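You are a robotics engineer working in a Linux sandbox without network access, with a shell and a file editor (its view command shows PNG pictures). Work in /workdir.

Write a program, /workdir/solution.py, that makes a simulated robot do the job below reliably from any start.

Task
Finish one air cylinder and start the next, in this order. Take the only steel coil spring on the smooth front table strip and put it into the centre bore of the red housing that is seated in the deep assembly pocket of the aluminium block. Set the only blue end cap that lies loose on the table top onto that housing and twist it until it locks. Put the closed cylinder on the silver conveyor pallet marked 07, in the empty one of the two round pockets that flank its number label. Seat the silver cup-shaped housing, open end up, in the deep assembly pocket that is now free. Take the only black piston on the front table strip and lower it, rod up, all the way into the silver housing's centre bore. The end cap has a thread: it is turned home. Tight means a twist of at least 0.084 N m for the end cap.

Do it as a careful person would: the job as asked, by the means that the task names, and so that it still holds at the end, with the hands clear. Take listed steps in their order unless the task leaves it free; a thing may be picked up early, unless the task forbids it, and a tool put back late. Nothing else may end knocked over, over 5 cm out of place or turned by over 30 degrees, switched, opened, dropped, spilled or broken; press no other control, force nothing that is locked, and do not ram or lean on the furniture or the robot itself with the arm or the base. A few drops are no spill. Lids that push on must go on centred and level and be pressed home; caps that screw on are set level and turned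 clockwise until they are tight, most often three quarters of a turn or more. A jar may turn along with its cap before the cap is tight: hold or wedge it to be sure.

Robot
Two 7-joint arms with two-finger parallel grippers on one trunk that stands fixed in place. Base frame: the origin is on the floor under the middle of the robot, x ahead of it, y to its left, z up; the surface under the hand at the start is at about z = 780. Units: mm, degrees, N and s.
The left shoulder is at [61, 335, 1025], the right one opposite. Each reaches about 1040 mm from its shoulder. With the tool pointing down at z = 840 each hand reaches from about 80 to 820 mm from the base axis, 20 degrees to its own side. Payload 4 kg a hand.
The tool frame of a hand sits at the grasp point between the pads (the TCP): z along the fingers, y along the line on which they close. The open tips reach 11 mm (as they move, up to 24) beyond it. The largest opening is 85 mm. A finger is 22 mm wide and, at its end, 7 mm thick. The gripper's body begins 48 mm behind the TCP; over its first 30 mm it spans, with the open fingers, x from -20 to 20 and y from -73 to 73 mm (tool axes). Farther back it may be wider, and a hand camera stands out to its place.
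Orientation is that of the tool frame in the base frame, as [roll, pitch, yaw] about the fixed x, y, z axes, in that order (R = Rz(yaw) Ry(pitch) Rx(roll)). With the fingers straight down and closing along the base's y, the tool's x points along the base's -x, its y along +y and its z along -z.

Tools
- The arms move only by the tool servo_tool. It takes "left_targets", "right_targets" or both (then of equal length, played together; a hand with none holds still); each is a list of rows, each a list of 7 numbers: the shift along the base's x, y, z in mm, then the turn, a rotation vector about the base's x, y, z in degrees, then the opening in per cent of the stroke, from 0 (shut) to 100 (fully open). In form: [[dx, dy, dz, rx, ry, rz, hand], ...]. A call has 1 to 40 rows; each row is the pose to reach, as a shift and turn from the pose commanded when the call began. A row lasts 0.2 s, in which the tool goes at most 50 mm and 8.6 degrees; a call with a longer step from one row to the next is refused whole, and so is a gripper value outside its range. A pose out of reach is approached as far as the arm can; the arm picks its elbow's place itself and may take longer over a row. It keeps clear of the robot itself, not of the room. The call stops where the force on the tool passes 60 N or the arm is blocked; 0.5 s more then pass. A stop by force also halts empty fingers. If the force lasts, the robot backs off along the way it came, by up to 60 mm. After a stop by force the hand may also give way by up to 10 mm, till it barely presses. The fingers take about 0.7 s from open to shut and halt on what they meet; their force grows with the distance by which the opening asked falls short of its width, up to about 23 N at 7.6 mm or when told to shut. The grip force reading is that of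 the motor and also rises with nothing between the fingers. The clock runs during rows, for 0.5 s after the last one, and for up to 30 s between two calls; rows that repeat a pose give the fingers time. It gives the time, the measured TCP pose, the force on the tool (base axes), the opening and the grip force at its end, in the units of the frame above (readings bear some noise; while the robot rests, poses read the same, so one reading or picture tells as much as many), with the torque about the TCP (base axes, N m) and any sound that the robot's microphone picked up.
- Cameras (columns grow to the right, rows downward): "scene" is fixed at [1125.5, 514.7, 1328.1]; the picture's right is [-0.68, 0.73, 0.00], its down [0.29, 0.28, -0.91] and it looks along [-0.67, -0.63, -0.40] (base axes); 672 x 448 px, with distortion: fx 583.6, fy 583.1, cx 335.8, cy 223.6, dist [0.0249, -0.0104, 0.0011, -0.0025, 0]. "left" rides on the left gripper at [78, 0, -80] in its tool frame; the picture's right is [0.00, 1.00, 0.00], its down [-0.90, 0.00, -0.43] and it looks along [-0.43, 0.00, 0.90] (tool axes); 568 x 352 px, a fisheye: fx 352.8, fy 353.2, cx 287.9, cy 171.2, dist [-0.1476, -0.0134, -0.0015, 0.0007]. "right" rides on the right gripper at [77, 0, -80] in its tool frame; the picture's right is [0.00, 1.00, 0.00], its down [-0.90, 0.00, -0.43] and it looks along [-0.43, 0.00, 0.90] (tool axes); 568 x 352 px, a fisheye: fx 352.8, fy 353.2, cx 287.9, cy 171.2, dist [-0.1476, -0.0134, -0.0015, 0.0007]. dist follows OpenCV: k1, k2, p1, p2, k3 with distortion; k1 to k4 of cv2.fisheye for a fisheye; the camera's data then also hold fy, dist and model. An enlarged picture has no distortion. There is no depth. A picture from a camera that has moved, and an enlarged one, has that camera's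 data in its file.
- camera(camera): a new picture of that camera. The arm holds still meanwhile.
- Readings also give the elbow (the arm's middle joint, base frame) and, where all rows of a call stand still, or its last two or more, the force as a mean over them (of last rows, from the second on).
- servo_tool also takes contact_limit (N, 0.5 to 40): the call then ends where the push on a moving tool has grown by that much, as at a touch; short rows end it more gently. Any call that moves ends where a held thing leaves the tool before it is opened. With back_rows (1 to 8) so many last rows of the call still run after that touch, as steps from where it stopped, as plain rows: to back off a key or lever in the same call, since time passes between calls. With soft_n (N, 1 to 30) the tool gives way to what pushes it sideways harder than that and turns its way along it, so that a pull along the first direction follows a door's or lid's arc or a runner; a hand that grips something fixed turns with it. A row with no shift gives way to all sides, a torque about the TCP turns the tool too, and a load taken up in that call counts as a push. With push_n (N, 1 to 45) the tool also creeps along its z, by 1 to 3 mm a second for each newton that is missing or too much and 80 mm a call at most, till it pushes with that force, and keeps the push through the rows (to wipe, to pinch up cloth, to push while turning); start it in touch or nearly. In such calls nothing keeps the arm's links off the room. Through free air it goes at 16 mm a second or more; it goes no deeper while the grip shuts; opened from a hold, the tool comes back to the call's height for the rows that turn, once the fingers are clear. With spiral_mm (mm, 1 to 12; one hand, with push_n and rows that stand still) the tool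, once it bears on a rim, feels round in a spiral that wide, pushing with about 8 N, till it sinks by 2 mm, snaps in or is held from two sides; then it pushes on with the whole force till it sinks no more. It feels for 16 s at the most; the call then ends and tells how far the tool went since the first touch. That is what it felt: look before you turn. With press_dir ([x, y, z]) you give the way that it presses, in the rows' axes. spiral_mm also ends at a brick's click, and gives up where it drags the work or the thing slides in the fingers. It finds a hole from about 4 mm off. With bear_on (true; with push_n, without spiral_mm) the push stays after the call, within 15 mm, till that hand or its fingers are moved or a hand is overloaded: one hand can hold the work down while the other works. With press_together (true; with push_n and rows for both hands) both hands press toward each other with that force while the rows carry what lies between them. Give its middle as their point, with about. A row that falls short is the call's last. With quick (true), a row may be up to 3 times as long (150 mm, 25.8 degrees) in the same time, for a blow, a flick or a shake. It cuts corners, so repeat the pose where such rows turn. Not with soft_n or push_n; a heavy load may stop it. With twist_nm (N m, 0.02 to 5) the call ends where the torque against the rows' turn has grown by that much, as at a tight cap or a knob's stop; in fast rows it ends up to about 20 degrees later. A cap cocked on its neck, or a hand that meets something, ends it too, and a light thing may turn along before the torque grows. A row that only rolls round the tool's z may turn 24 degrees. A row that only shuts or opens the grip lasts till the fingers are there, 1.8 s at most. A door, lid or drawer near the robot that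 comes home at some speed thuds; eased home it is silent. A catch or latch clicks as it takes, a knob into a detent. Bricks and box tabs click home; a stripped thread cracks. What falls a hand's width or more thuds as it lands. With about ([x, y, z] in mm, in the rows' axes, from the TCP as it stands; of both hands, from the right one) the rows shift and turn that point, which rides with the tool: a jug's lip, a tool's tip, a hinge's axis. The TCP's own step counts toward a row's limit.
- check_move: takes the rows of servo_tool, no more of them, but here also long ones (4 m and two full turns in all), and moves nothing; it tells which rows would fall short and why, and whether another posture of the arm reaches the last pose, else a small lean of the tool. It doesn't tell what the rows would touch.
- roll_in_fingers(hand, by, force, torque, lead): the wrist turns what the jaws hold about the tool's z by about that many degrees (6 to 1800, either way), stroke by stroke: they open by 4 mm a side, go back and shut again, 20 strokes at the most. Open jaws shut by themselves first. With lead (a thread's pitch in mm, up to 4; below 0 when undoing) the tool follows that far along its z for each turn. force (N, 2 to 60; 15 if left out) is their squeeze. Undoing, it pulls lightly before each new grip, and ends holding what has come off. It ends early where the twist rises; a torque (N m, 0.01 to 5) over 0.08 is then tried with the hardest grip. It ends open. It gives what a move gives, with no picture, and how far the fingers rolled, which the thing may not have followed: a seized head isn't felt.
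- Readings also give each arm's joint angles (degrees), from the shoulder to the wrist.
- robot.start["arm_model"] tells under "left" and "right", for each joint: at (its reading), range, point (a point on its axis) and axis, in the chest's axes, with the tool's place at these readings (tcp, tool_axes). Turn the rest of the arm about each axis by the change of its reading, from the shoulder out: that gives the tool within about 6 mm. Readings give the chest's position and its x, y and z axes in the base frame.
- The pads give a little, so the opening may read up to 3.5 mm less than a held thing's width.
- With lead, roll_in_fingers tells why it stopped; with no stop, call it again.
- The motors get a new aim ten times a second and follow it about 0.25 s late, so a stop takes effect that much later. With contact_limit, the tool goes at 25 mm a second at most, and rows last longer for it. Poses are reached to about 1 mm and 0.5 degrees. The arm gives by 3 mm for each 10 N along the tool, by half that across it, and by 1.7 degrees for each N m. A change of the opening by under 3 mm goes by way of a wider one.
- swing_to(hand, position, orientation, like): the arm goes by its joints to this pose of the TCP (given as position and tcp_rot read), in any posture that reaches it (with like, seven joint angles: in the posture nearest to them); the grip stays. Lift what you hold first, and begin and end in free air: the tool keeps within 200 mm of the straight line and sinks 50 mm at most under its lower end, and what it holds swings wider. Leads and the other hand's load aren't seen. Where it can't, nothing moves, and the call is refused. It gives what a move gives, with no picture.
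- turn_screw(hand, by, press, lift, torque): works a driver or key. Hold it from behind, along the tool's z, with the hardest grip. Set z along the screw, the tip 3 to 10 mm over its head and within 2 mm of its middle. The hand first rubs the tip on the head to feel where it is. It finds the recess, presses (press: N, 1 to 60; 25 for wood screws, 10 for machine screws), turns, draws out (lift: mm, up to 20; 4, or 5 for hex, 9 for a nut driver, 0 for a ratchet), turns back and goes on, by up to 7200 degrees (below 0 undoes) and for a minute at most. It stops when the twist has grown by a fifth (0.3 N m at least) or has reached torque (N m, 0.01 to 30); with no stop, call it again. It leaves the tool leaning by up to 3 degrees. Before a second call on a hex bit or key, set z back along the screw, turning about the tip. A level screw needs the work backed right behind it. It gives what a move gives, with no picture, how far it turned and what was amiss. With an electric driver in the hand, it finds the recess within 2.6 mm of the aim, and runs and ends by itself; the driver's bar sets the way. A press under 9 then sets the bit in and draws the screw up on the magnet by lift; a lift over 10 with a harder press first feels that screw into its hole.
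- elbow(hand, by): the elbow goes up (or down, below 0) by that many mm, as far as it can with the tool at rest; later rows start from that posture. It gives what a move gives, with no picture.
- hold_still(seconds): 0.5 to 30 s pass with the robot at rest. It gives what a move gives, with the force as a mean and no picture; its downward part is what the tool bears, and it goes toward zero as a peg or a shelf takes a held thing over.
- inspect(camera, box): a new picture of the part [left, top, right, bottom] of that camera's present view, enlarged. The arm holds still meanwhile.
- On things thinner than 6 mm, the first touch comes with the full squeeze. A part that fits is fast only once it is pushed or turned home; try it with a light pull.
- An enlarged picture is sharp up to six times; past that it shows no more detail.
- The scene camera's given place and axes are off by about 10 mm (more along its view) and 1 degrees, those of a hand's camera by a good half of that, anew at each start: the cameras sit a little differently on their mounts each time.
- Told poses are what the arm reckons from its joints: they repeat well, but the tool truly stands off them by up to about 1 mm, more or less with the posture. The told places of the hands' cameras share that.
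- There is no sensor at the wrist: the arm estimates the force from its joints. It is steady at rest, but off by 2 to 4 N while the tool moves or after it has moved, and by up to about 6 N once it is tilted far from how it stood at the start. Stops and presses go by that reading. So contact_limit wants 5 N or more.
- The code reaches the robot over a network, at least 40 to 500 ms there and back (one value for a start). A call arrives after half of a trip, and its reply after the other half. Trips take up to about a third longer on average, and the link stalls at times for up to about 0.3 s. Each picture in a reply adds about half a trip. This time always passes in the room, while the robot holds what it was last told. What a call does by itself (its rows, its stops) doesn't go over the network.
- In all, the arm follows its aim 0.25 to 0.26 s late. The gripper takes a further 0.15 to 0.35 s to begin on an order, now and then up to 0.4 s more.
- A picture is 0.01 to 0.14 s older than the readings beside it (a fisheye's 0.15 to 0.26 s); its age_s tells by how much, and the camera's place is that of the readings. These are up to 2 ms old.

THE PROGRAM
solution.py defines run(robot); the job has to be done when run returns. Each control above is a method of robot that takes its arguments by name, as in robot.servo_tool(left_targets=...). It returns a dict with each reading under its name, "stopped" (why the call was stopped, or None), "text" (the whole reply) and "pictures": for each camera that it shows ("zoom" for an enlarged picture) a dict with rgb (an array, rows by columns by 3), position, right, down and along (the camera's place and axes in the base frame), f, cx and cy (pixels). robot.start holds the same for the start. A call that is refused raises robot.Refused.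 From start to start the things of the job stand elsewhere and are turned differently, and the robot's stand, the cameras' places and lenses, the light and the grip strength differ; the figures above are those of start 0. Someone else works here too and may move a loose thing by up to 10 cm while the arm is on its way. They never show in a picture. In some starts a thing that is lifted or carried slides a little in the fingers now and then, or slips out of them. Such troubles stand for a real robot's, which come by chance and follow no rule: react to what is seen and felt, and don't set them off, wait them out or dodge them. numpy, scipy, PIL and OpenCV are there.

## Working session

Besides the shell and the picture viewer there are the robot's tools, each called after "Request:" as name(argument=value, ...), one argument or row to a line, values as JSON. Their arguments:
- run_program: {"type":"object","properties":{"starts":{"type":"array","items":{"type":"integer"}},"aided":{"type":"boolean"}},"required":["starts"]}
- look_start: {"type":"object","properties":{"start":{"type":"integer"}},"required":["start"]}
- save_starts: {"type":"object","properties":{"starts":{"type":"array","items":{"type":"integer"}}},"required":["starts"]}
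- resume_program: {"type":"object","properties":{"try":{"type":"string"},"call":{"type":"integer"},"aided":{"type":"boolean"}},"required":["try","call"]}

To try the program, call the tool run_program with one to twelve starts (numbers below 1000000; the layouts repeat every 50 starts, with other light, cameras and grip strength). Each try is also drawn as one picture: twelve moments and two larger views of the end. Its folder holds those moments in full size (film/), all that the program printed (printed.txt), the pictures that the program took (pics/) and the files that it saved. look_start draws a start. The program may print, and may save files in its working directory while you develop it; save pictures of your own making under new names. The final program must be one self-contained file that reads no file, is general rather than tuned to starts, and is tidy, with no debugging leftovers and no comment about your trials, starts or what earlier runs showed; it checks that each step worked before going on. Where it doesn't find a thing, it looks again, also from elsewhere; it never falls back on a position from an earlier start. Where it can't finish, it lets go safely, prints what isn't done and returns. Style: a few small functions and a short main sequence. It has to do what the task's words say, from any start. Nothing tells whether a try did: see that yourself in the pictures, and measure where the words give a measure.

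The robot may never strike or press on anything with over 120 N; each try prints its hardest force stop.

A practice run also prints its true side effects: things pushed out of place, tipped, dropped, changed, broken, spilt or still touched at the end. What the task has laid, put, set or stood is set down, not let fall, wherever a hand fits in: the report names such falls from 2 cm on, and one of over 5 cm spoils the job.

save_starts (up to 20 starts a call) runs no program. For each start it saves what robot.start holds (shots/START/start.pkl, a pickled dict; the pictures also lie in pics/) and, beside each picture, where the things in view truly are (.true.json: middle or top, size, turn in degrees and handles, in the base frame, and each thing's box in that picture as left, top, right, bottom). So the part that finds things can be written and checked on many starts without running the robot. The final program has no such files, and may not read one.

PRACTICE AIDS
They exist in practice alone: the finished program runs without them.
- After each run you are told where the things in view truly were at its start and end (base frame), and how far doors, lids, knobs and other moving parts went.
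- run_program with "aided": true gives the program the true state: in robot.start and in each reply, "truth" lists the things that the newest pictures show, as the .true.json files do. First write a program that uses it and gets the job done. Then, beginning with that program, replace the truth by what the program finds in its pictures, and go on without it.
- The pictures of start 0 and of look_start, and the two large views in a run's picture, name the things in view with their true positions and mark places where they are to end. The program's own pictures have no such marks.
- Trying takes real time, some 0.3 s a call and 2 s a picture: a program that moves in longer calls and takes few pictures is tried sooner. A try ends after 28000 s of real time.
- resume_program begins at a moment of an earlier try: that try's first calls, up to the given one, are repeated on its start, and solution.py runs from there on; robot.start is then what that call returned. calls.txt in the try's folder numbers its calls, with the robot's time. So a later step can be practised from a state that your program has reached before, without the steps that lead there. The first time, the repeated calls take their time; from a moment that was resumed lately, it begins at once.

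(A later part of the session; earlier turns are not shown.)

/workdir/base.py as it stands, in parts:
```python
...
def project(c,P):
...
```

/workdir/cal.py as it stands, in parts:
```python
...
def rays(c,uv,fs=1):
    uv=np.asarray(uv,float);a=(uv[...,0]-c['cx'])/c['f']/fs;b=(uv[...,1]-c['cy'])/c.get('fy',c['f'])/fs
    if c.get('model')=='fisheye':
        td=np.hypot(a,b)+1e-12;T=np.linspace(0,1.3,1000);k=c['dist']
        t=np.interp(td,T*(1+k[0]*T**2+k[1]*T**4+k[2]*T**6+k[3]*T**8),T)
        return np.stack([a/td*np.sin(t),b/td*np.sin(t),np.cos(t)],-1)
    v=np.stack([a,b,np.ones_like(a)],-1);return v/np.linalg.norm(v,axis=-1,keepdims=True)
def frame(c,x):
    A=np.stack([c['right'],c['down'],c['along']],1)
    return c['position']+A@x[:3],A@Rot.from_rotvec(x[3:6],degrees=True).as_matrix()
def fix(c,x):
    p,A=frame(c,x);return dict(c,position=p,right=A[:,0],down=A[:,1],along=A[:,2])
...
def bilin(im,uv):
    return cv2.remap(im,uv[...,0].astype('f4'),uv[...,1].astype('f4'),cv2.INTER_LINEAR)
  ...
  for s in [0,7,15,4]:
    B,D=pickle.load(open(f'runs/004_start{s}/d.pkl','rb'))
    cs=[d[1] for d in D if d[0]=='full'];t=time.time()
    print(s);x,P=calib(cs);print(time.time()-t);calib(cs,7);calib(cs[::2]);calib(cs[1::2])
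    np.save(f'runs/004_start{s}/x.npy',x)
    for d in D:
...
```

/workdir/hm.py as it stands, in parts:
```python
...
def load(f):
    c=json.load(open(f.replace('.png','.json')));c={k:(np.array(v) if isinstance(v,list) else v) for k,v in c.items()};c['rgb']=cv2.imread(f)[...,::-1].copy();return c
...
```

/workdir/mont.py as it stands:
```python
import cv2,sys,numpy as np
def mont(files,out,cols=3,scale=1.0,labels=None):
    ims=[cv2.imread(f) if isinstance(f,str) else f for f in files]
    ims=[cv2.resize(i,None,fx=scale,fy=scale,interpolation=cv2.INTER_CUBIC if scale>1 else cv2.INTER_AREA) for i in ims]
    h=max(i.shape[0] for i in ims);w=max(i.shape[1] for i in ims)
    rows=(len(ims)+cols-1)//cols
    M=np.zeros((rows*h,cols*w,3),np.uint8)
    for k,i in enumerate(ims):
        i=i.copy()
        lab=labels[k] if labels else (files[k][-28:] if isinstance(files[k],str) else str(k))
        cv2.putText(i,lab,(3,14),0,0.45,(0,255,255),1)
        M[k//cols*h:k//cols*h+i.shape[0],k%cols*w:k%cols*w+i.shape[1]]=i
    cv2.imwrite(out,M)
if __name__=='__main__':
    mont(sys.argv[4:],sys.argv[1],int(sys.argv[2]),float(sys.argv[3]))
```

View /workdir/v/a.png

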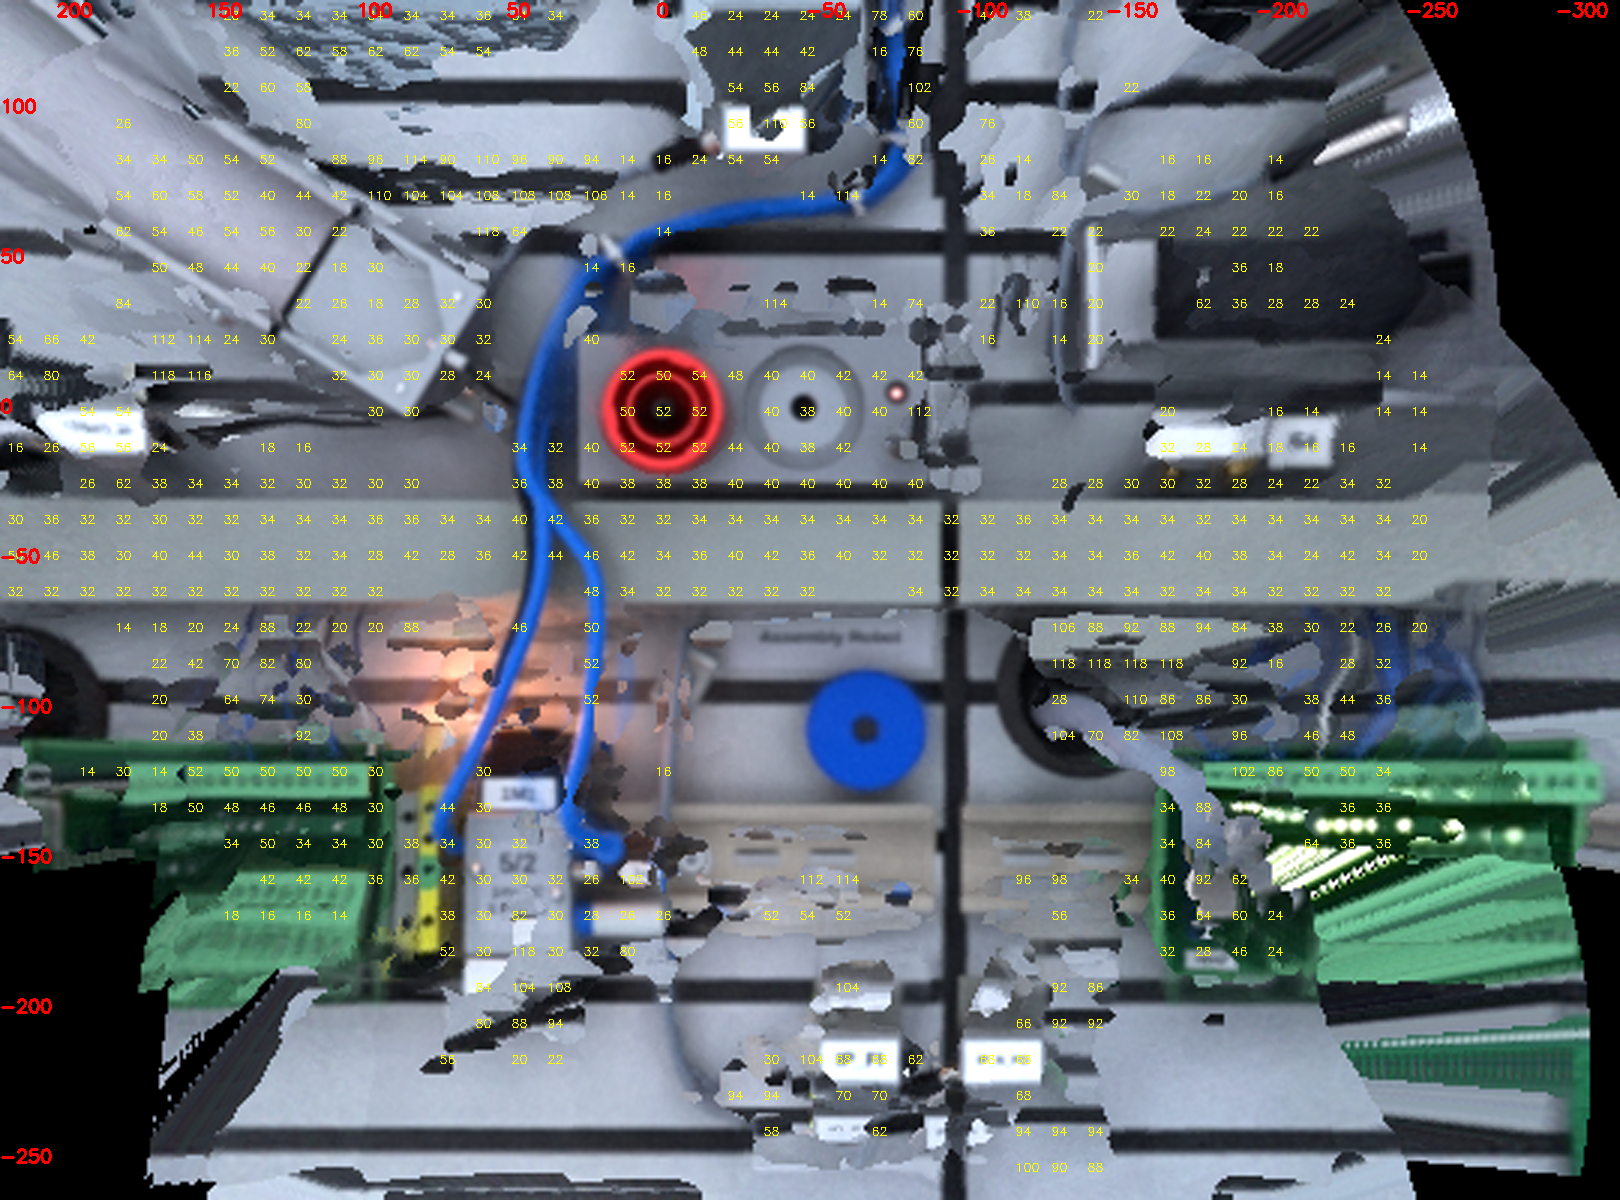

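```bash
cd /workdir; cat > t1.py <<'E'
from cal import *
from scipy.ndimage import gaussian_filter1d as gf
def sig(c,k):
    r,g,b=np.moveaxis(c['rgb'].astype('f4'),-1,0)
    return r-g if k=='red' else b-r
def edge(c,S,C,r,pol,w):
    a=np.linspace(0,2*np.pi,120,endpoint=False);n=np.stack([np.cos(a),np.sin(a),0*a],-1);rr=np.arange(r-w,r+w,.02)
    P=C+n[:,None]*rr[None,:,None];u=project(c,P);g=gf(bilin(S,u),6,axis=1,order=1)*pol
    k=g.argmax(1);return u[np.arange(120),k]
def hit(c,u,z):
    d=rays(c,u)@np.stack([c['right'],c['down'],c['along']]);return c['position']+d*((z-c['position'][2])/d[...,2])[...,None]
from mont import mont
ims=[]
for s in [0,7,15,4]:
    B,D=pickle.load(open(f'runs/004_start{s}/d.pkl','rb'));x=np.load(f'runs/004_start{s}/x.npy')
    obs=[]
    for d in D:
        if d[0]=='red':
            c=fix(d[1],x);S=sig(c,'red')
            for j,(r,pol) in enumerate([(17,1),(11.8,-1),(10.7,1)]):
                C=B+[0,0,25]
                for w in (1.5,.5):
                    u=edge(c,S,C,r,pol,w);P=hit(c,u,C[2]);q=least_squares(lambda q:np.hypot(*(P[:,:2]-q[:2]).T)-q[2],[C[0],C[1],r],loss='cauchy',f_scale=.1).x;C[:2]=q[:2];r=q[2]
                obs.append((d[1],u,j))
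        if d[0] in('cap','red') and s==4: ims.append(d[1]['rgb'][...,::-1])
    def f(v): return np.concatenate([np.hypot(*(hit(fix(c,v[:6]),u,v[8+j])[:,:2]-v[6:8]).T)-v[11+j] for c,u,j in obs])
    r=least_squares(f,[*x,B[0],B[1],832,832,832,17,11.8,10.7],loss='cauchy',f_scale=.3)
    print(s,x.round(2),r.x.round(2),np.median(abs(r.fun)).round(2))
mont([ims[i] for i in (2,3,6,7,8,9)],'v/a.png',3,.8)
E
python3 t1.py
```

```text
0 [-2.98  8.27 -0.1  -0.22 -0.32  0.14] [-3.9300e+00  6.6000e+00 -1.3500e+00 -4.8000e-01 -1.8000e-01 -0.0000e+00
  7.9412e+02 -1.5204e+02  8.3181e+02  8.3069e+02  8.3329e+02  1.6730e+01
  1.1850e+01  1.1130e+01] 0.37
7 [-0.61 -0.25 -0.72 -0.32  0.91  0.28] [ 1.4300e+00 -1.5100e+00 -1.4600e+00 -5.2000e-01  5.6000e-01 -1.2000e-01
  7.9379e+02 -2.0113e+02  8.3322e+02  8.3099e+02  8.3131e+02  1.6950e+01
  1.2180e+01  1.0630e+01] 0.16
15 [-3.66  3.59 13.19  0.29 -0.06  0.19] [-5.0500e+00  3.6600e+00  1.1830e+01  3.5000e-01  1.4000e-01  3.0000e-02
  8.4430e+02 -1.0176e+02  8.3226e+02  8.3175e+02  8.3299e+02  1.6670e+01
  1.1240e+01  1.1290e+01] 0.46
4 [ 4.38  0.36 -2.44 -0.08  0.37  0.33] [ 3.8200e+00 -5.0000e-01 -3.3200e+00 -1.7000e-01  4.4000e-01  2.0000e-01
  7.9395e+02 -1.0264e+02  8.3225e+02  8.3048e+02  8.3359e+02  1.6920e+01
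  1.2100e+01  1.1330e+01] 0.25
```

View /workdir/v/a.png

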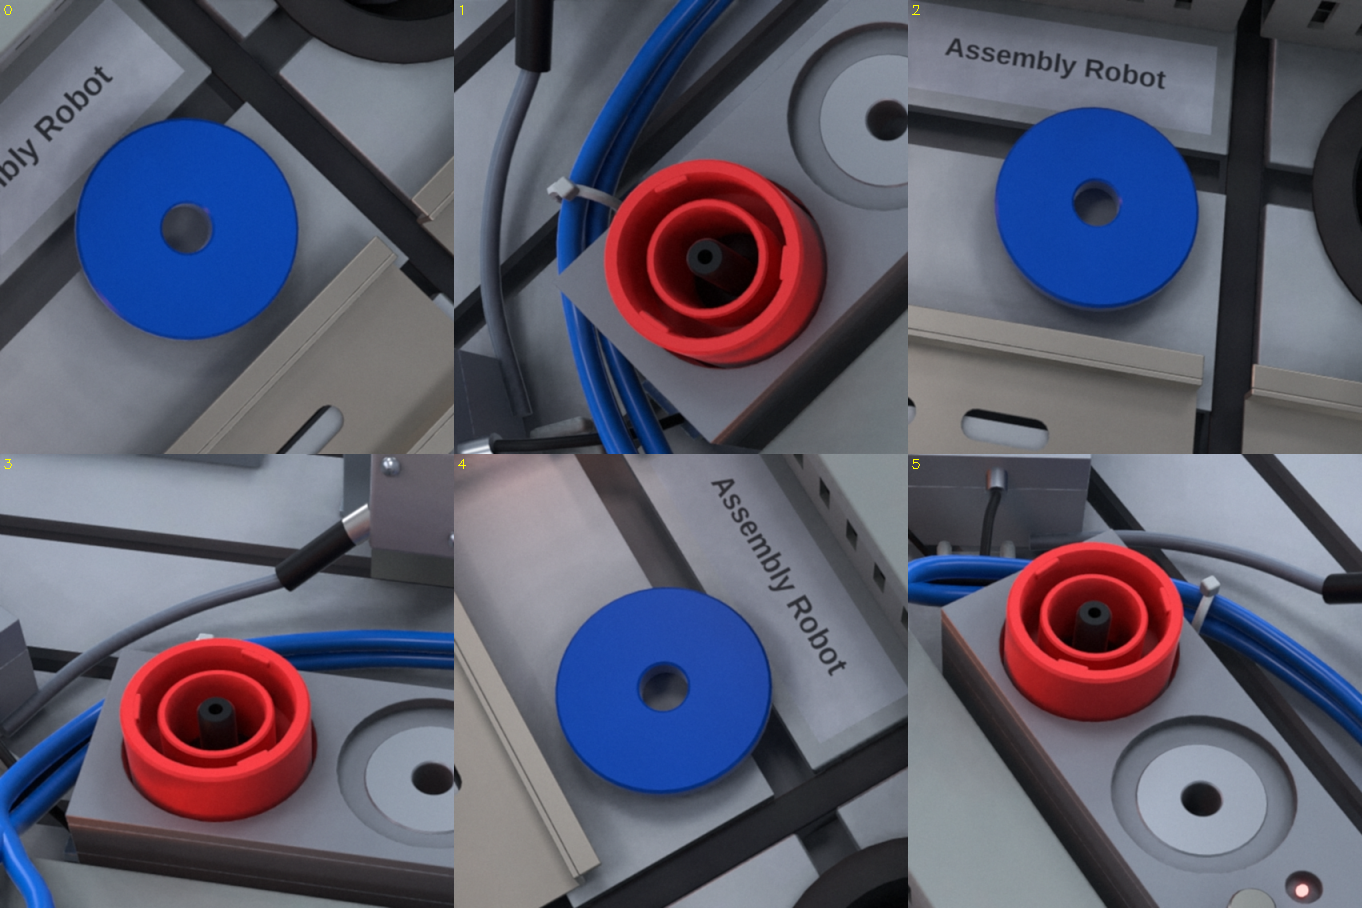

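```bash
cd /workdir; cat > lib.py <<'E'
import cv2
import numpy as np
from scipy.ndimage import gaussian_filter1d
from scipy.optimize import least_squares
from scipy.spatial.transform import Rotation

UP = np.array([0.0, 0.0, 1.0])
STROKE = 85.0


class View:
    def __init__(self, data, mount=np.zeros(6)):
        self.data = data
        told = np.stack([data["right"], data["down"], data["along"]], axis=1)
        self.eye = data["position"] + told @ mount[:3]
        self.axes = told @ Rotation.from_rotvec(mount[3:], degrees=True).as_matrix()
        self.focal = np.array([data["f"], data.get("fy", data["f"])])
        self.middle = np.array([data["cx"], data["cy"]])
        self.angles = np.linspace(0.0, 1.25, 2000)
        if data.get("model") == "fisheye":
            self.radii = self.angles * np.polyval([*data["dist"][::-1], 1.0], self.angles ** 2)
        else:
            self.radii = np.tan(self.angles)

    def pixels(self, points):
        local = (points - self.eye) @ self.axes
        aside = np.hypot(local[..., 0], local[..., 1]) + 1e-9
        radius = np.interp(np.arctan2(aside, local[..., 2]), self.angles, self.radii)
        return self.middle + self.focal * local[..., :2] * (radius / aside)[..., None]

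    def rays(self, pixels):
        flat = (pixels - self.middle) / self.focal
        radius = np.linalg.norm(flat, axis=-1, keepdims=True) + 1e-9
        angle = np.interp(radius, self.radii, self.angles)
        return np.concatenate([flat / radius * np.sin(angle), np.cos(angle)], axis=-1) @ self.axes.T

    def tone(self, name):
        red, green, blue = np.moveaxis(self.data["rgb"].astype(np.float32), -1, 0)
        return {"grey": (red + green + blue) / 3, "red": red - green, "blue": blue - red}[name]

    def sample(self, image, points):
        at = self.pixels(points).astype(np.float32)
        return cv2.remap(image, at[..., 0], at[..., 1], cv2.INTER_LINEAR, borderMode=cv2.BORDER_REPLICATE)


def grid(centre, half, step, axes=np.eye(3)):
    ticks = np.arange(-half, half + step / 2, step)
    return centre + ticks[:, None, None] * axes[:, 0] + ticks[None, :, None] * axes[:, 1]


def ring_votes(view, image, centre, rings, reach, step, axes=np.eye(3)):
    margin = int(max(r[0] for r in rings) / step) + 3
    half = (int(reach / step) + margin) * step
    offset = np.mgrid[-margin:margin + 1, -margin:margin + 1]
    distance = np.hypot(*offset) + 1e-9
    outward = (offset[0] + 1j * offset[1]) / distance
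    blur = 0.9 * step * view.focal[0] / np.linalg.norm(centre - view.eye)
    image = cv2.GaussianBlur(image, (0, 0), blur)
    votes = 0.0
    for radius, rise, sign in rings:
        gx, gy = np.gradient(view.sample(image, grid(centre + rise * axes[:, 2], half, step, axes)))
        size = np.hypot(gx, gy) + 1e-6
        order = 1 if sign else 2
        field = ((gx + 1j * gy) / size) ** order * size / (size + 2 * np.median(size) + 0.3)
        weight = np.exp(-0.5 * ((distance - radius / step) / 0.7) ** 2)
        kernel = outward ** order * weight / weight.sum() * (sign or 1)
        for part in (np.real, np.imag):
            votes = votes + cv2.filter2D(part(field).astype(np.float32), -1, part(kernel).astype(np.float32))
    inner = np.s_[margin:-margin, margin:-margin]
    return votes[inner] / len(rings), grid(centre, half, step, axes)[inner]


def fit_rings(view, tone, guess, rings, reach=6.0, free_z=False, pitch_axis=None, report=False):
    image = view.tone(tone)
    votes, places = ring_votes(view, image, np.array(guess, float), rings, reach, 0.25)
    start = places[np.unravel_index(votes.argmax(), votes.shape)]
    turn = np.linspace(0, 2 * np.pi, 120, endpoint=False)
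    spokes = np.stack([np.cos(turn), np.sin(turn), 0 * turn], axis=1)
    hinge = np.zeros(3) if pitch_axis is None else pitch_axis

    def pose(q):
        return start + q[:3], Rotation.from_rotvec(hinge * q[3], degrees=True).as_matrix()

    def misfit(q):
        centre, axes = pose(q)
        errors = []
        for (radius, rise, _), rays in zip(rings, edges):
            hub = centre + rise * axes[:, 2] - view.eye
            errors.append(np.linalg.norm(rays * (hub @ axes[:, 2] / (rays @ axes[:, 2]))[:, None] - hub, axis=1) - radius)
        return np.concatenate(errors)

    q = np.zeros(4)
    free = np.array([1, 1, free_z, pitch_axis is not None], bool)
    for window in (0.7, 0.5, 0.5):
        centre, axes = pose(q)
        edges = []
        for radius, rise, sign in rings:
            points = centre + rise * axes[:, 2] + (spokes @ axes.T)[:, None] * np.arange(radius - window - 0.3, radius + window + 0.3, 0.02)[:, None]
            slope = gaussian_filter1d(view.sample(image, points), 6, axis=1, order=1)
            slope = gaussian_filter1d(slope, 0.7, axis=0, mode="wrap")[:, 15:-15]
            edges.append(points[np.arange(len(turn)), 15 + (slope * sign if sign else abs(slope)).argmax(axis=1)] - view.eye)
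        spread = np.eye(4)[:, free]
        q = spread @ least_squares(lambda v: misfit(spread @ v), q[free], loss="cauchy", f_scale=0.08).x
    e = misfit(q)
    if report:
        print('   rings', [(round(r[0] + np.median(x), 2), round(np.mean(abs(x - np.median(x)) < .12), 2)) for r, x in zip(rings, e.reshape(len(rings), -1))], 'vote', votes.max().round(2), pose(q)[0].round(2), q[3].round(1))
    return pose(q)[0], q[3], np.mean(abs(e) < 0.12)


def lean(heading, tilt):
    return Rotation.from_euler("xyz", [180, -tilt, heading], degrees=True)


class Arm:
    def __init__(self, robot, side):
        self.robot, self.side = robot, side
        self.mount = np.zeros(6)
        self.read(robot.start)
        self.aim, self.aim_rot, self.opening = self.pos, self.rot, min(self.width, STROKE)

    def read(self, reply):
        self.reply = reply
        self.pos = np.array(reply[self.side + "_position"])
        self.rot = Rotation.from_euler("xyz", reply[self.side + "_tcp_rot"], degrees=True)
        self.force = np.array(reply[self.side + "_contact_force"])
        self.moment = np.array(reply[self.side + "_moment"])
        self.width = reply[self.side + "_grip_width"]

    def play(self, shifts, turns, **options):
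        rows = [[*map(float, s), *map(float, t), self.opening / STROKE * 100] for s, t in zip(shifts, turns)]
        self.read(self.robot.servo_tool(**{self.side + "_targets": rows}, **options))
        return self.reply["stopped"]

    def move(self, pos=None, rot=None, opening=None, speed=150.0, rest=1, **options):
        pos = self.aim if pos is None else np.array(pos, float)
        rot = self.aim_rot if rot is None else rot
        if opening is not None:
            self.opening = float(np.clip(opening, 0, STROKE))
        shift, turn = pos - self.aim, (rot * self.aim_rot.inv()).as_rotvec(degrees=True)
        count = int(max(np.linalg.norm(shift) / (0.2 * speed), np.linalg.norm(turn) / 5.4)) + 1
        share = (1 - np.cos(np.pi * np.minimum(np.arange(1, count + rest + 1) / count, 1)))[:, None] / 2
        stopped = self.play(share * shift, share * turn, **options)
        self.aim, self.aim_rot = pos, rot
        if stopped or np.linalg.norm(self.pos - pos) > 12:
            print('STOP', stopped, pos, self.pos)
            self.aim = self.pos
            return False
        return True

    def look(self):
        return View(self.robot.camera(camera=self.side)["pictures"][self.side], self.mount)

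    def zoom(self, point, radius):
        start = self.robot.start
        was = Rotation.from_euler("xyz", self.home[self.side + "_tcp_rot"], degrees=True)
        same = self.home[self.side + "_position"] + (was * self.rot.inv()).apply(point - self.pos)
        view = View(self.home["pictures"][self.side], self.mount)
        size = np.array(view.data["rgb"].shape[1::-1])
        half = min(radius * view.focal[0] / np.linalg.norm(same - view.eye), size[1] / 2)
        middle = np.clip(view.pixels(same), half, size - half)
        box = [int(v) for v in (*(middle - half), *(middle + half))]
        return View(self.robot.inspect(camera=self.side, box=box)["pictures"]["zoom"], self.mount)


def find_fingertip(arm, corner):
    tool = arm.rot.as_matrix()
    place = arm.pos + tool @ corner
    view = arm.zoom(place, 20)
    points = grid(place, 20, 0.05, tool[:, [2, 1, 0]] * [1, np.sign(corner[1]), 1])
    patch = cv2.GaussianBlur(np.log(view.sample(view.tone("grey"), points) + 10), (0, 0), 3)
    ahead, outward = np.gradient(patch)
    tip = cv2.blur(ahead, (91, 1), anchor=(90, 0))
    flank = cv2.blur(outward, (1, 121), anchor=(0, 120))
    score = np.maximum(tip, 0) * np.maximum(flank, 0)
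    found = points[np.unravel_index(score.argmax(), score.shape)]
    return view.data, view.pixels(found), place


def solve_mount(tips, sightings=(), target=np.zeros(3)):
    def misfit(q):
        errors = [q[3:6] * 0.1, (q[6:] - target) * 0.01]
        for data, pixel, place in [*tips, *[(d, p, q[6:]) for d, p in sightings]]:
            view = View(data, q[:6])
            errors.append(np.cross(view.rays(pixel), place - view.eye))
        return np.concatenate(errors)
    fit = least_squares(misfit, [0] * 6 + list(target))
    return fit.x[:6], fit.x[6:], fit.fun[6:]
E
cat > dbg.py <<'E'
import pickle
np.set_printoptions(suppress=True, linewidth=200, legacy='1.25')
def show(a,tag=''):
    d=a.reply
    extra={k:v for k,v in d.items() if not k.startswith(('left','right','chest')) and k not in('text','stopped','time_s','truth','pictures','arm_model')}
    print(tag,'t',d['time_s'],'aim',a.aim.round(1),'err',(a.pos-a.aim).round(1),'rot',d[a.side+'_tcp_rot'],'F',a.force,'M',a.moment,'w',a.width,'gf',d[a.side+'_grasp_force'],d['stopped'] or '',extra or '')
def truth(robot,names,cam='right',near=None):
    for t in robot.camera(camera=cam).get('truth',[]):
        if any(n in t['name'] for n in names) and (near is None or np.linalg.norm(np.array(t.get('centre',t.get('top')))-near)<90): print('    TRUE',{k:v for k,v in t.items() if k not in('size','box')})
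def side(robot,home,P,h=50):
    u=View(home['pictures']['scene']).pixels(np.array(P,float));u=np.clip(u,[h,h],[672-h,448-h]);return robot.inspect(camera='scene',box=[int(b) for b in [u[0]-h,u[1]-h,u[0]+h,u[1]+h]])
RED=[(20,-.4,-1),(17,0,1),(11.9,-1,-1),(10.7,-1,1)]
SIL=[(20,-.4,0),(17,0,0),(11.9,-1,0),(10.7,-1,0)]
CAP=[(20,-.4,-1),(4.5,0,1)]
E
cat > ex4.py <<'E'
def run(robot):
    R=Arm(robot,'right');L=Arm(robot,'left');R.home=L.home=robot.start
    T={t['name']:np.array(t.get('centre',t.get('top'))) for t in robot.start['truth']}
    B=T['deep assembly pocket'];C=B+[-107,-68,-19];H=B+[0,0,25]
    L.move([350,300,1200])
    R.move([400,-300,1050],lean(90,0))
    R.move([B[0]-420,B[1]-220,860],lean(0,25))
    D={}
    tips=[find_fingertip(R,np.array([11,s*(R.width/2+6.1),5.8])) for s in(1,-1)];m,_,e=solve_mount(tips);print(R.width,m.round(2),e.round(2))
    R.move(opening=40,rest=4)
    tips2=[find_fingertip(R,np.array([11,s*(R.width/2+6.1),17.4])) for s in(1,-1)];m2,_,e=solve_mount(tips2);print(R.width,m2.round(2),e.round(2))
    R.mount=m2
    def over(P,h,off=(0,0)): R.move(P+[*off,h]-R.aim_rot.apply([77,0,-80]),rest=2)
    R.move(opening=60,rest=2)
    S=T['housing silver']+[0,0,22];over(S,160);fit_rings(R.zoom(S,28),'grey',S,SIL,free_z=True,report=True)
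    R.move(R.aim+[0,0,70]);over(C,240);over(C,170);fit_rings(R.zoom(C,28),'blue',C,CAP,free_z=True,report=True)
    over(C,240)
    sg=[]
    for h,off in[(240,(0,0)),(170,(-50,45)),(170,(-50,-45)),(150,(0,0))]:
        over(H,h,off);v=R.zoom(H,28);c,_,_=fit_rings(v,'red',H,RED,free_z=True,report=True);sg.append((v.data,v.pixels(c)))
    for t in (tips,tips2):
        m,P,e=solve_mount(t,sg,H);print(m.round(2),P.round(2),abs(e).max().round(2))
    R.move(R.aim+[0,0,70]);R.move([B[0]-400,B[1]-200,930]);R.move([B[0]-400,B[1]-200,812],opening=40,rest=3)
    for k in range(9):
        R.move(R.aim-[0,0,1.5],rest=2);print(R.aim[2],R.pos[2],R.force[2],end=' | ')
    print()
    R.move(R.aim+[0,0,40])
E
cat lib.py dbg.py ex4.py > solution.py
```

```text
(no output)
```

Request:
run_program(
  starts=[0,7,15],
  aided=true,
)

```text
start 0: the program ran to its end; ended at 59 s after 37 calls; force stops 0; side effects: none; picture: runs/005_start0/film.png
truly, at the start (base frame, mm): coil spring middle [420.0, -65.0, 788.0], turned -90.0 degrees; housing in block top [794.0, -152.0, 810.0], turned -90.0 degrees; cylinder housing middle [794.0, -152.0, 819.0], turned -40.0 degrees; rear right pocket of pallet seven top [782.0, 213.0, 936.0], turned -90.0 degrees; cylinder housing middle [420.0, -165.0, 792.0], turned -90.0 degrees; deep assembly pocket top [794.0, -152.0, 807.0], turned -90.0 degrees; piston middle [414.0, -230.0, 790.0], turned -129.0 degrees; housing silver top [420.0, -165.0, 783.0], turned 159.0 degrees; cylinder housing middle [663.0, 213.0, 948.0], turned -35.0 degrees; conveyor pallet middle [715.0, 246.0, 922.0], turned -90.0 degrees
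truly, at the end (base frame, mm): coil spring middle [420.0, -65.0, 788.0], turned -90.0 degrees; housing in block top [794.0, -152.0, 810.0], turned -90.0 degrees; cylinder housing middle [794.0, -152.0, 819.0], turned -40.0 degrees; rear right pocket of pallet seven top [782.0, 213.0, 936.0], turned -90.0 degrees; cylinder housing middle [420.0, -165.0, 792.0], turned -90.0 degrees; deep assembly pocket top [794.0, -152.0, 807.0], turned -90.0 degrees; piston middle [414.0, -230.0, 790.0], turned -129.0 degrees; housing silver top [420.0, -165.0, 783.0], turned 159.0 degrees; relay middle [542.0, -473.0, 791.0], turned -87.0 degrees; circuit board middle [555.0, -510.0, 783.0], turned -87.0 degrees; three-pole terminal block middle [574.0, -512.0, 791.0], turned -87.0 degrees; capacitor middle [542.0, -548.0, 796.0], turned -87.0 degrees; two-pole terminal block middle [580.0, -603.0, 787.0], turned -65.0 degrees; end cap middle [687.0, -220.0, 784.0], turned -90.0 degrees; duct cover middle [747.0, -424.0, 809.0], turned -90.0 degrees; cylinder housing middle [663.0, 213.0, 948.0], turned -35.0 degrees
truly, parts that move: spring slide slides from 0 (shut) to 80 (open) mm: 0 at the start, 0 to 0 on the way, 0 at the end; plate clamp knob turns from 0 (shut) to 360 (open) degrees: 0 at the start, 0 to 0 on the way, 0 at the end; conveyor clamp knob turns from 0 (shut) to 360 (open) degrees: 0 at the start, 0 to 0 on the way, 0 at the end
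STOP None [ 374. -372.  860.] [ 375.8 -366.6  874.5]
85.1 [ -5.15   7.44 -13.81  -0.    -0.01  -0.05] [ 0. -0.  0. -0.  0.  0.]
40.3 [ 2.22  5.38 11.43  0.01  1.31 10.81] [-0.02  0.11 -0.03  0.01 -0.11 -0.03]
   rings [(19.93, 0.24), (16.99, 0.17), (11.9, 0.18), (10.66, 0.22)] vote 0.22 [ 420.26 -171.23  808.94] 0.0
   rings [(19.95, 0.33), (4.48, 0.22)] vote 0.1 [ 687.66 -219.69  788.53] 0.0
   rings [(19.99, 0.25), (17.03, 0.18), (11.75, 0.14), (10.62, 0.15)] vote 0.08 [ 795.63 -157.87  827.3 ] 0.0
   rings [(19.87, 0.19), (16.85, 0.12), (11.9, 0.23), (10.71, 0.2)] vote 0.05 [ 800.25 -146.96  832.06] 0.0
   rings [(19.85, 0.17), (17.03, 0.18), (11.93, 0.18), (10.65, 0.13)] vote 0.06 [ 791.07 -157.04  832.56] 0.0
   rings [(19.9, 0.25), (17.1, 0.15), (11.97, 0.18), (10.79, 0.18)] vote 0.07 [ 797.44 -154.09  835.09] 0.0
[ 10.07  11.67 -12.44   1.64  -5.33   8.38] [ 797.74 -138.78  847.44] 6.17
[ 8.16 10.29 11.78  2.13 -1.6  14.76] [ 801.21 -153.96  821.38] 2.19
STOP None [ 394. -352.  812.] [ 395.8 -352.6  830. ]
828.5 828.7 -0.8 | 827.0 826.5 -0.8 | 825.5 825.6 -0.7 | 824.0 824.2 -0.4 | 822.5 822.7 0.2 | 821.0 821.6 -0.2 | 819.5 820.3 -0.5 | 818.0 818.9 -0.3 | 816.5 817.3 0.2 |

start 7: the program ran to its end; ended at 62 s after 37 calls; force stops 0; side effects: none; picture: runs/005_start7/film.png
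truly, at the start (base frame, mm): coil spring middle [420.0, -120.0, 788.0], turned -90.0 degrees; housing in block top [794.0, -202.0, 810.0], turned -90.0 degrees; cylinder housing middle [794.0, -202.0, 819.0], turned -40.0 degrees; rear right pocket of pallet seven top [782.0, 163.0, 936.0], turned -90.0 degrees; cylinder housing middle [409.0, -183.0, 792.0], turned -49.0 degrees; deep assembly pocket top [794.0, -202.0, 807.0], turned -90.0 degrees; piston middle [403.0, -291.0, 790.0], turned -66.0 degrees; housing silver top [409.0, -183.0, 783.0], turned -160.0 degrees; cylinder housing middle [663.0, 163.0, 948.0], turned -35.0 degrees; conveyor pallet middle [715.0, 196.0, 922.0], turned -90.0 degrees
truly, at the end (base frame, mm): coil spring middle [420.0, -120.0, 788.0], turned -90.0 degrees; housing in block top [794.0, -202.0, 810.0], turned -90.0 degrees; cylinder housing middle [794.0, -202.0, 819.0], turned -40.0 degrees; rear right pocket of pallet seven top [782.0, 163.0, 936.0], turned -90.0 degrees; cylinder housing middle [409.0, -183.0, 792.0], turned -49.0 degrees; deep assembly pocket top [794.0, -202.0, 807.0], turned -90.0 degrees; piston middle [403.0, -291.0, 790.0], turned -66.0 degrees; housing silver top [409.0, -183.0, 783.0], turned -160.0 degrees; relay middle [542.0, -523.0, 791.0], turned -87.0 degrees; circuit board middle [555.0, -560.0, 783.0], turned -87.0 degrees; three-pole terminal block middle [574.0, -562.0, 791.0], turned -87.0 degrees; capacitor middle [542.0, -598.0, 796.0], turned -87.0 degrees; two-pole terminal block middle [580.0, -653.0, 787.0], turned -65.0 degrees; end cap middle [687.0, -270.0, 784.0], turned -90.0 degrees; duct cover middle [747.0, -475.0, 809.0], turned -90.0 degrees; plug-in relay middle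 [602.0, -756.0, 789.0], turned -70.0 degrees
truly, parts that move: spring slide slides from 0 (shut) to 80 (open) mm: 0 at the start, 0 to 0 on the way, 0 at the end; plate clamp knob turns from 0 (shut) to 360 (open) degrees: 0 at the start, 0 to 0 on the way, 0 at the end; conveyor clamp knob turns from 0 (shut) to 360 (open) degrees: 0 at the start, 0 to 0 on the way, 0 at the end
85.2 [  3.1   -2.2  -13.44   0.     0.05   0.27] [-0.  0. -0. -0. -0. -0.]
40.0 [ 8.43 -0.61  5.11  0.    0.83  5.29] [-0.    0.06 -0.01 -0.   -0.06 -0.02]
STOP None [ 373.02376134 -183.          859.95377088] [ 374.8 -422.5  860.8]
   rings [(19.85, 0.18), (16.97, 0.24), (11.82, 0.19), (10.78, 0.25)] vote 0.09 [ 403.86 -192.55  807.58] 0.0
   rings [(20.03, 0.32), (4.43, 0.13)] vote 0.31 [ 688.23 -276.94  790.49] 0.0
   rings [(20.01, 0.14), (16.96, 0.39), (11.92, 0.18), (10.51, 0.08)] vote 0.16 [ 795.39 -208.84  838.26] 0.0
   rings [(19.95, 0.24), (17.01, 0.14), (11.89, 0.2), (10.77, 0.28)] vote 0.13 [ 794.73 -206.93  832.34] 0.0
   rings [(19.99, 0.27), (17.15, 0.12), (11.95, 0.16), (10.74, 0.19)] vote 0.1 [ 795.76 -208.07  832.22] 0.0
   rings [(19.98, 0.19), (16.92, 0.38), (12.05, 0.16), (10.73, 0.08)] vote 0.18 [ 794.57 -208.52  833.63] 0.0
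[  6.53  -2.9  -12.96  -0.46  -0.8    3.07] [ 796.28 -199.97  849.65] 2.5
[ 8.83 -1.22  5.26 -0.33  0.66  5.36] [ 794.85 -207.95  831.13] 0.86
810.5 819.8 0.1 | 809.0 818.3 0.0 | 807.5 816.7 0.5 | 806.0 815.7 0.9 | 804.5 813.7 0.9 | 803.0 812.8 0.9 | 801.5 811.4 0.5 | 800.0 809.6 0.7 | 798.5 808.5 0.8 |

start 15: the program ran to its end; ended at 62 s after 37 calls; force stops 0; side effects: none; picture: runs/005_start15/film.png
truly, at the start (base frame, mm): coil spring middle [458.0, -3.0, 788.0], turned -55.0 degrees; housing in block top [844.0, -102.0, 810.0], turned -90.0 degrees; cylinder housing middle [844.0, -102.0, 819.0], turned -40.0 degrees; rear right pocket of pallet seven top [832.0, 263.0, 936.0], turned -90.0 degrees; cylinder housing middle [456.0, -101.0, 792.0], turned 94.0 degrees; deep assembly pocket top [844.0, -102.0, 807.0], turned -90.0 degrees; piston middle [455.0, -154.0, 790.0], turned 107.0 degrees; housing silver top [456.0, -101.0, 783.0], turned -17.0 degrees
truly, at the end (base frame, mm): coil spring middle [458.0, -3.0, 788.0], turned -55.0 degrees; housing in block top [844.0, -102.0, 810.0], turned -90.0 degrees; cylinder housing middle [844.0, -102.0, 819.0], turned -40.0 degrees; rear right pocket of pallet seven top [832.0, 263.0, 936.0], turned -90.0 degrees; cylinder housing middle [456.0, -101.0, 792.0], turned 94.0 degrees; deep assembly pocket top [844.0, -102.0, 807.0], turned -90.0 degrees; piston middle [455.0, -154.0, 790.0], turned 107.0 degrees; housing silver top [456.0, -101.0, 783.0], turned -17.0 degrees; relay middle [592.0, -423.0, 791.0], turned -87.0 degrees; circuit board middle [605.0, -460.0, 783.0], turned -87.0 degrees; three-pole terminal block middle [624.0, -462.0, 791.0], turned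 -87.0 degrees; capacitor middle [592.0, -498.0, 796.0], turned -87.0 degrees; two-pole terminal block middle [630.0, -553.0, 787.0], turned -65.0 degrees; end cap middle [737.0, -170.0, 784.0], turned -90.0 degrees; duct cover middle [797.0, -375.0, 809.0], turned -90.0 degrees; plug-in relay middle [652.0, -656.0, 789.0], turned -70.0 degrees
truly, parts that move: spring slide slides from 0 (shut) to 80 (open) mm: 0 at the start, 0 to 0 on the way, 0 at the end; plate clamp knob turns from 0 (shut) to 360 (open) degrees: 0 at the start, 0 to 0 on the way, 0 at the end; conveyor clamp knob turns from 0 (shut) to 360 (open) degrees: 0 at the start, 0 to 0 on the way, 0 at the end
85.3 [-5.65  1.91  0.62 -0.   -0.01 -0.05] [ 0. -0.  0.  0.  0.  0.]
39.9 [ -6.06   0.61 -11.44   0.     0.02   0.12] [-0.  0. -0. -0. -0. -0.]
   rings [(20.0, 0.92), (17.04, 0.16), (12.38, 0.83), (10.76, 0.19)] vote 0.48 [ 459.13 -100.9   804.46] 0.0
   rings [(19.97, 0.4), (4.95, 0.62)] vote 0.41 [ 740.62 -169.7   790.01] 0.0
   rings [(19.96, 0.33), (16.69, 0.22), (12.02, 0.49), (10.35, 0.35)] vote 0.27 [ 846.17 -101.78  846.61] 0.0
   rings [(19.84, 0.18), (16.91, 0.22), (11.68, 0.16), (10.61, 0.15)] vote 0.12 [ 847.92 -102.13  836.75] 0.0
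   rings [(19.86, 0.18), (17.14, 0.18), (11.89, 0.15), (10.7, 0.32)] vote 0.1 [ 849.38 -100.29  830.17] 0.0
   rings [(19.98, 0.18), (16.96, 0.18), (12.02, 0.2), (10.7, 0.18)] vote 0.13 [ 842.71 -103.41  831.84] 0.0
[-6.54 -0.71  1.25 -1.41  0.48  0.37] [ 841.84 -103.32  828.63] 1.66
[ -7.41  -2.6  -10.85  -1.42   0.68   0.67] [ 843.79 -103.24  840.71] 1.65
810.5 810.3 0.9 | 809.0 809.3 0.5 | 807.5 807.3 1.2 | 806.0 806.1 1.5 | 804.5 805.1 3.8 | 803.0 805.1 6.4 | 801.5 805.0 8.8 | 800.0 805.0 13.6 | 798.5 805.0 15.6 |
```

```bash
cd /workdir; python3 mont.py v/a.png 4 0.55 $(for s in 0 7 15; do ls runs/005_start$s/pics/*zoom.png | head -4; done); cat runs/005_start15/pics/00[3-9]_zoom.json; head -12 runs/005_start15/calls.txt
```

```text
{"position": [461.2, -322.6, 964.8], "right": [0.0024, -1.0, 0.0006], "down": [-0.9999, -0.0024, 0.0102], "along": [-0.0101, -0.0007, -0.9999], "f": 1050.7, "cx": -271.1, "cy": 24.5, "age_s": 0.228}{"position": [461.3, -322.7, 965.0], "right": [0.0023, -1.0, 0.0006], "down": [-1.0, -0.0023, 0.0099], "along": [-0.0099, -0.0007, -1.0], "f": 1067.5, "cx": 832.0, "cy": 22.0, "age_s": 0.246}{"position": [461.3, -322.7, 964.9], "right": [0.0023, -1.0, 0.0006], "down": [-1.0, -0.0023, 0.01], "along": [-0.01, -0.0007, -1.0], "f": 1464.7, "cx": -84.0, "cy": 48.5, "age_s": 0.226}1 2.1 s servo_tool
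2 6.5 s servo_tool
3 11.0 s servo_tool
4 11.3 s inspect
5 11.9 s inspect
6 14.5 s servo_tool
7 14.8 s inspect
8 15.3 s inspect
9 17.3 s servo_tool
10 20.3 s servo_tool
11 20.5 s inspect
12 22.4 s servo_tool
```

View /workdir/v/a.png

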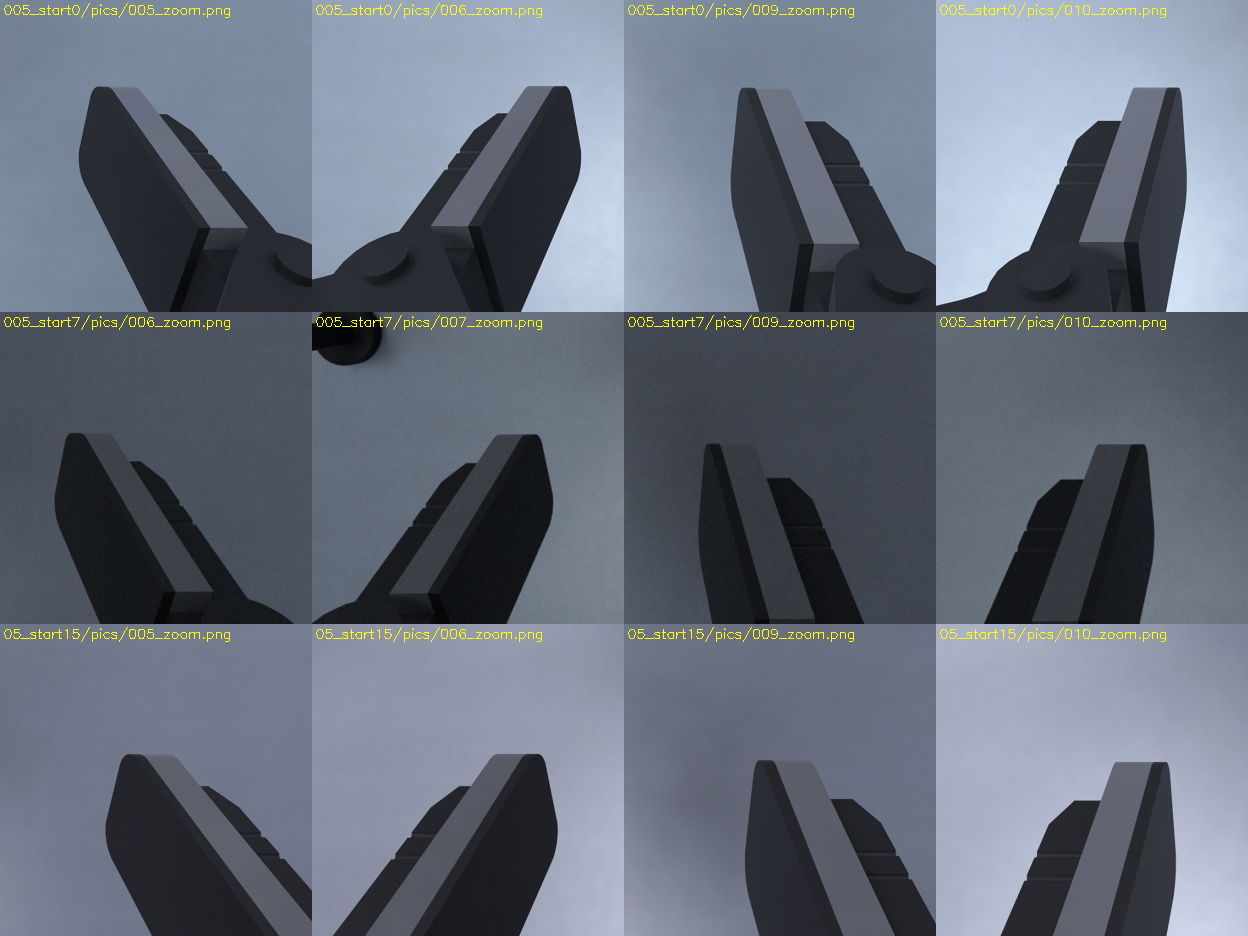

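```bash
cd /workdir; cat > t2.py <<'E'
from lib import *
from hm import load
import glob,pickle
from mont import mont
np.set_printoptions(suppress=True, linewidth=200, legacy='1.25')
def toolpose(home,data,side='right'):
    h=home['pictures'][side];A0=np.stack([h['right'],h['down'],h['along']],1);A=np.stack([data['right'],data['down'],data['along']],1)
    Q=Rotation.from_matrix(A@A0.T);return data['position']+Q.apply(home[side+'_position']-h['position']),Q*Rotation.from_euler('xyz',home[side+'_tcp_rot'],degrees=True)
if __name__=='__main__':
  ims=[]
  for s in [0,7,15]:
    home=pickle.load(open(f'shots/{s}/start.pkl','rb'));x=np.load(f'runs/004_start{s}/x.npy');x[0]-={0:.9,7:-1.5,15:1.3}[s]
    for f,sg in zip(sorted(glob.glob(f'runs/005_start{s}/pics/*zoom.png'))[:2],(1,-1)):
        d=load(f);p,R=toolpose(home,d);v=View(d,x);T=R.as_matrix()
        for c,ax in (([0,sg*42.3,-10],T[:,[2,0,1]]*[-1,1,1]),([11,sg*45,-10],T[:,[2,1,0]]*[-1,sg,1])):
            im=cv2.normalize(v.sample(d['rgb'],grid(p+T@c,25,.125,ax)),None,0,255,cv2.NORM_MINMAX)[...,::-1].copy()
            im[::4,::40]=(0,255,0);im[::40,::4]=(0,255,0);im[200,::2]=(0,0,255);im[::2,200]=(0,0,255);ims.append(im)
  mont(ims,'v/a.png',4,1)
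E
python3 t2.py
```

```text
(no output)
```

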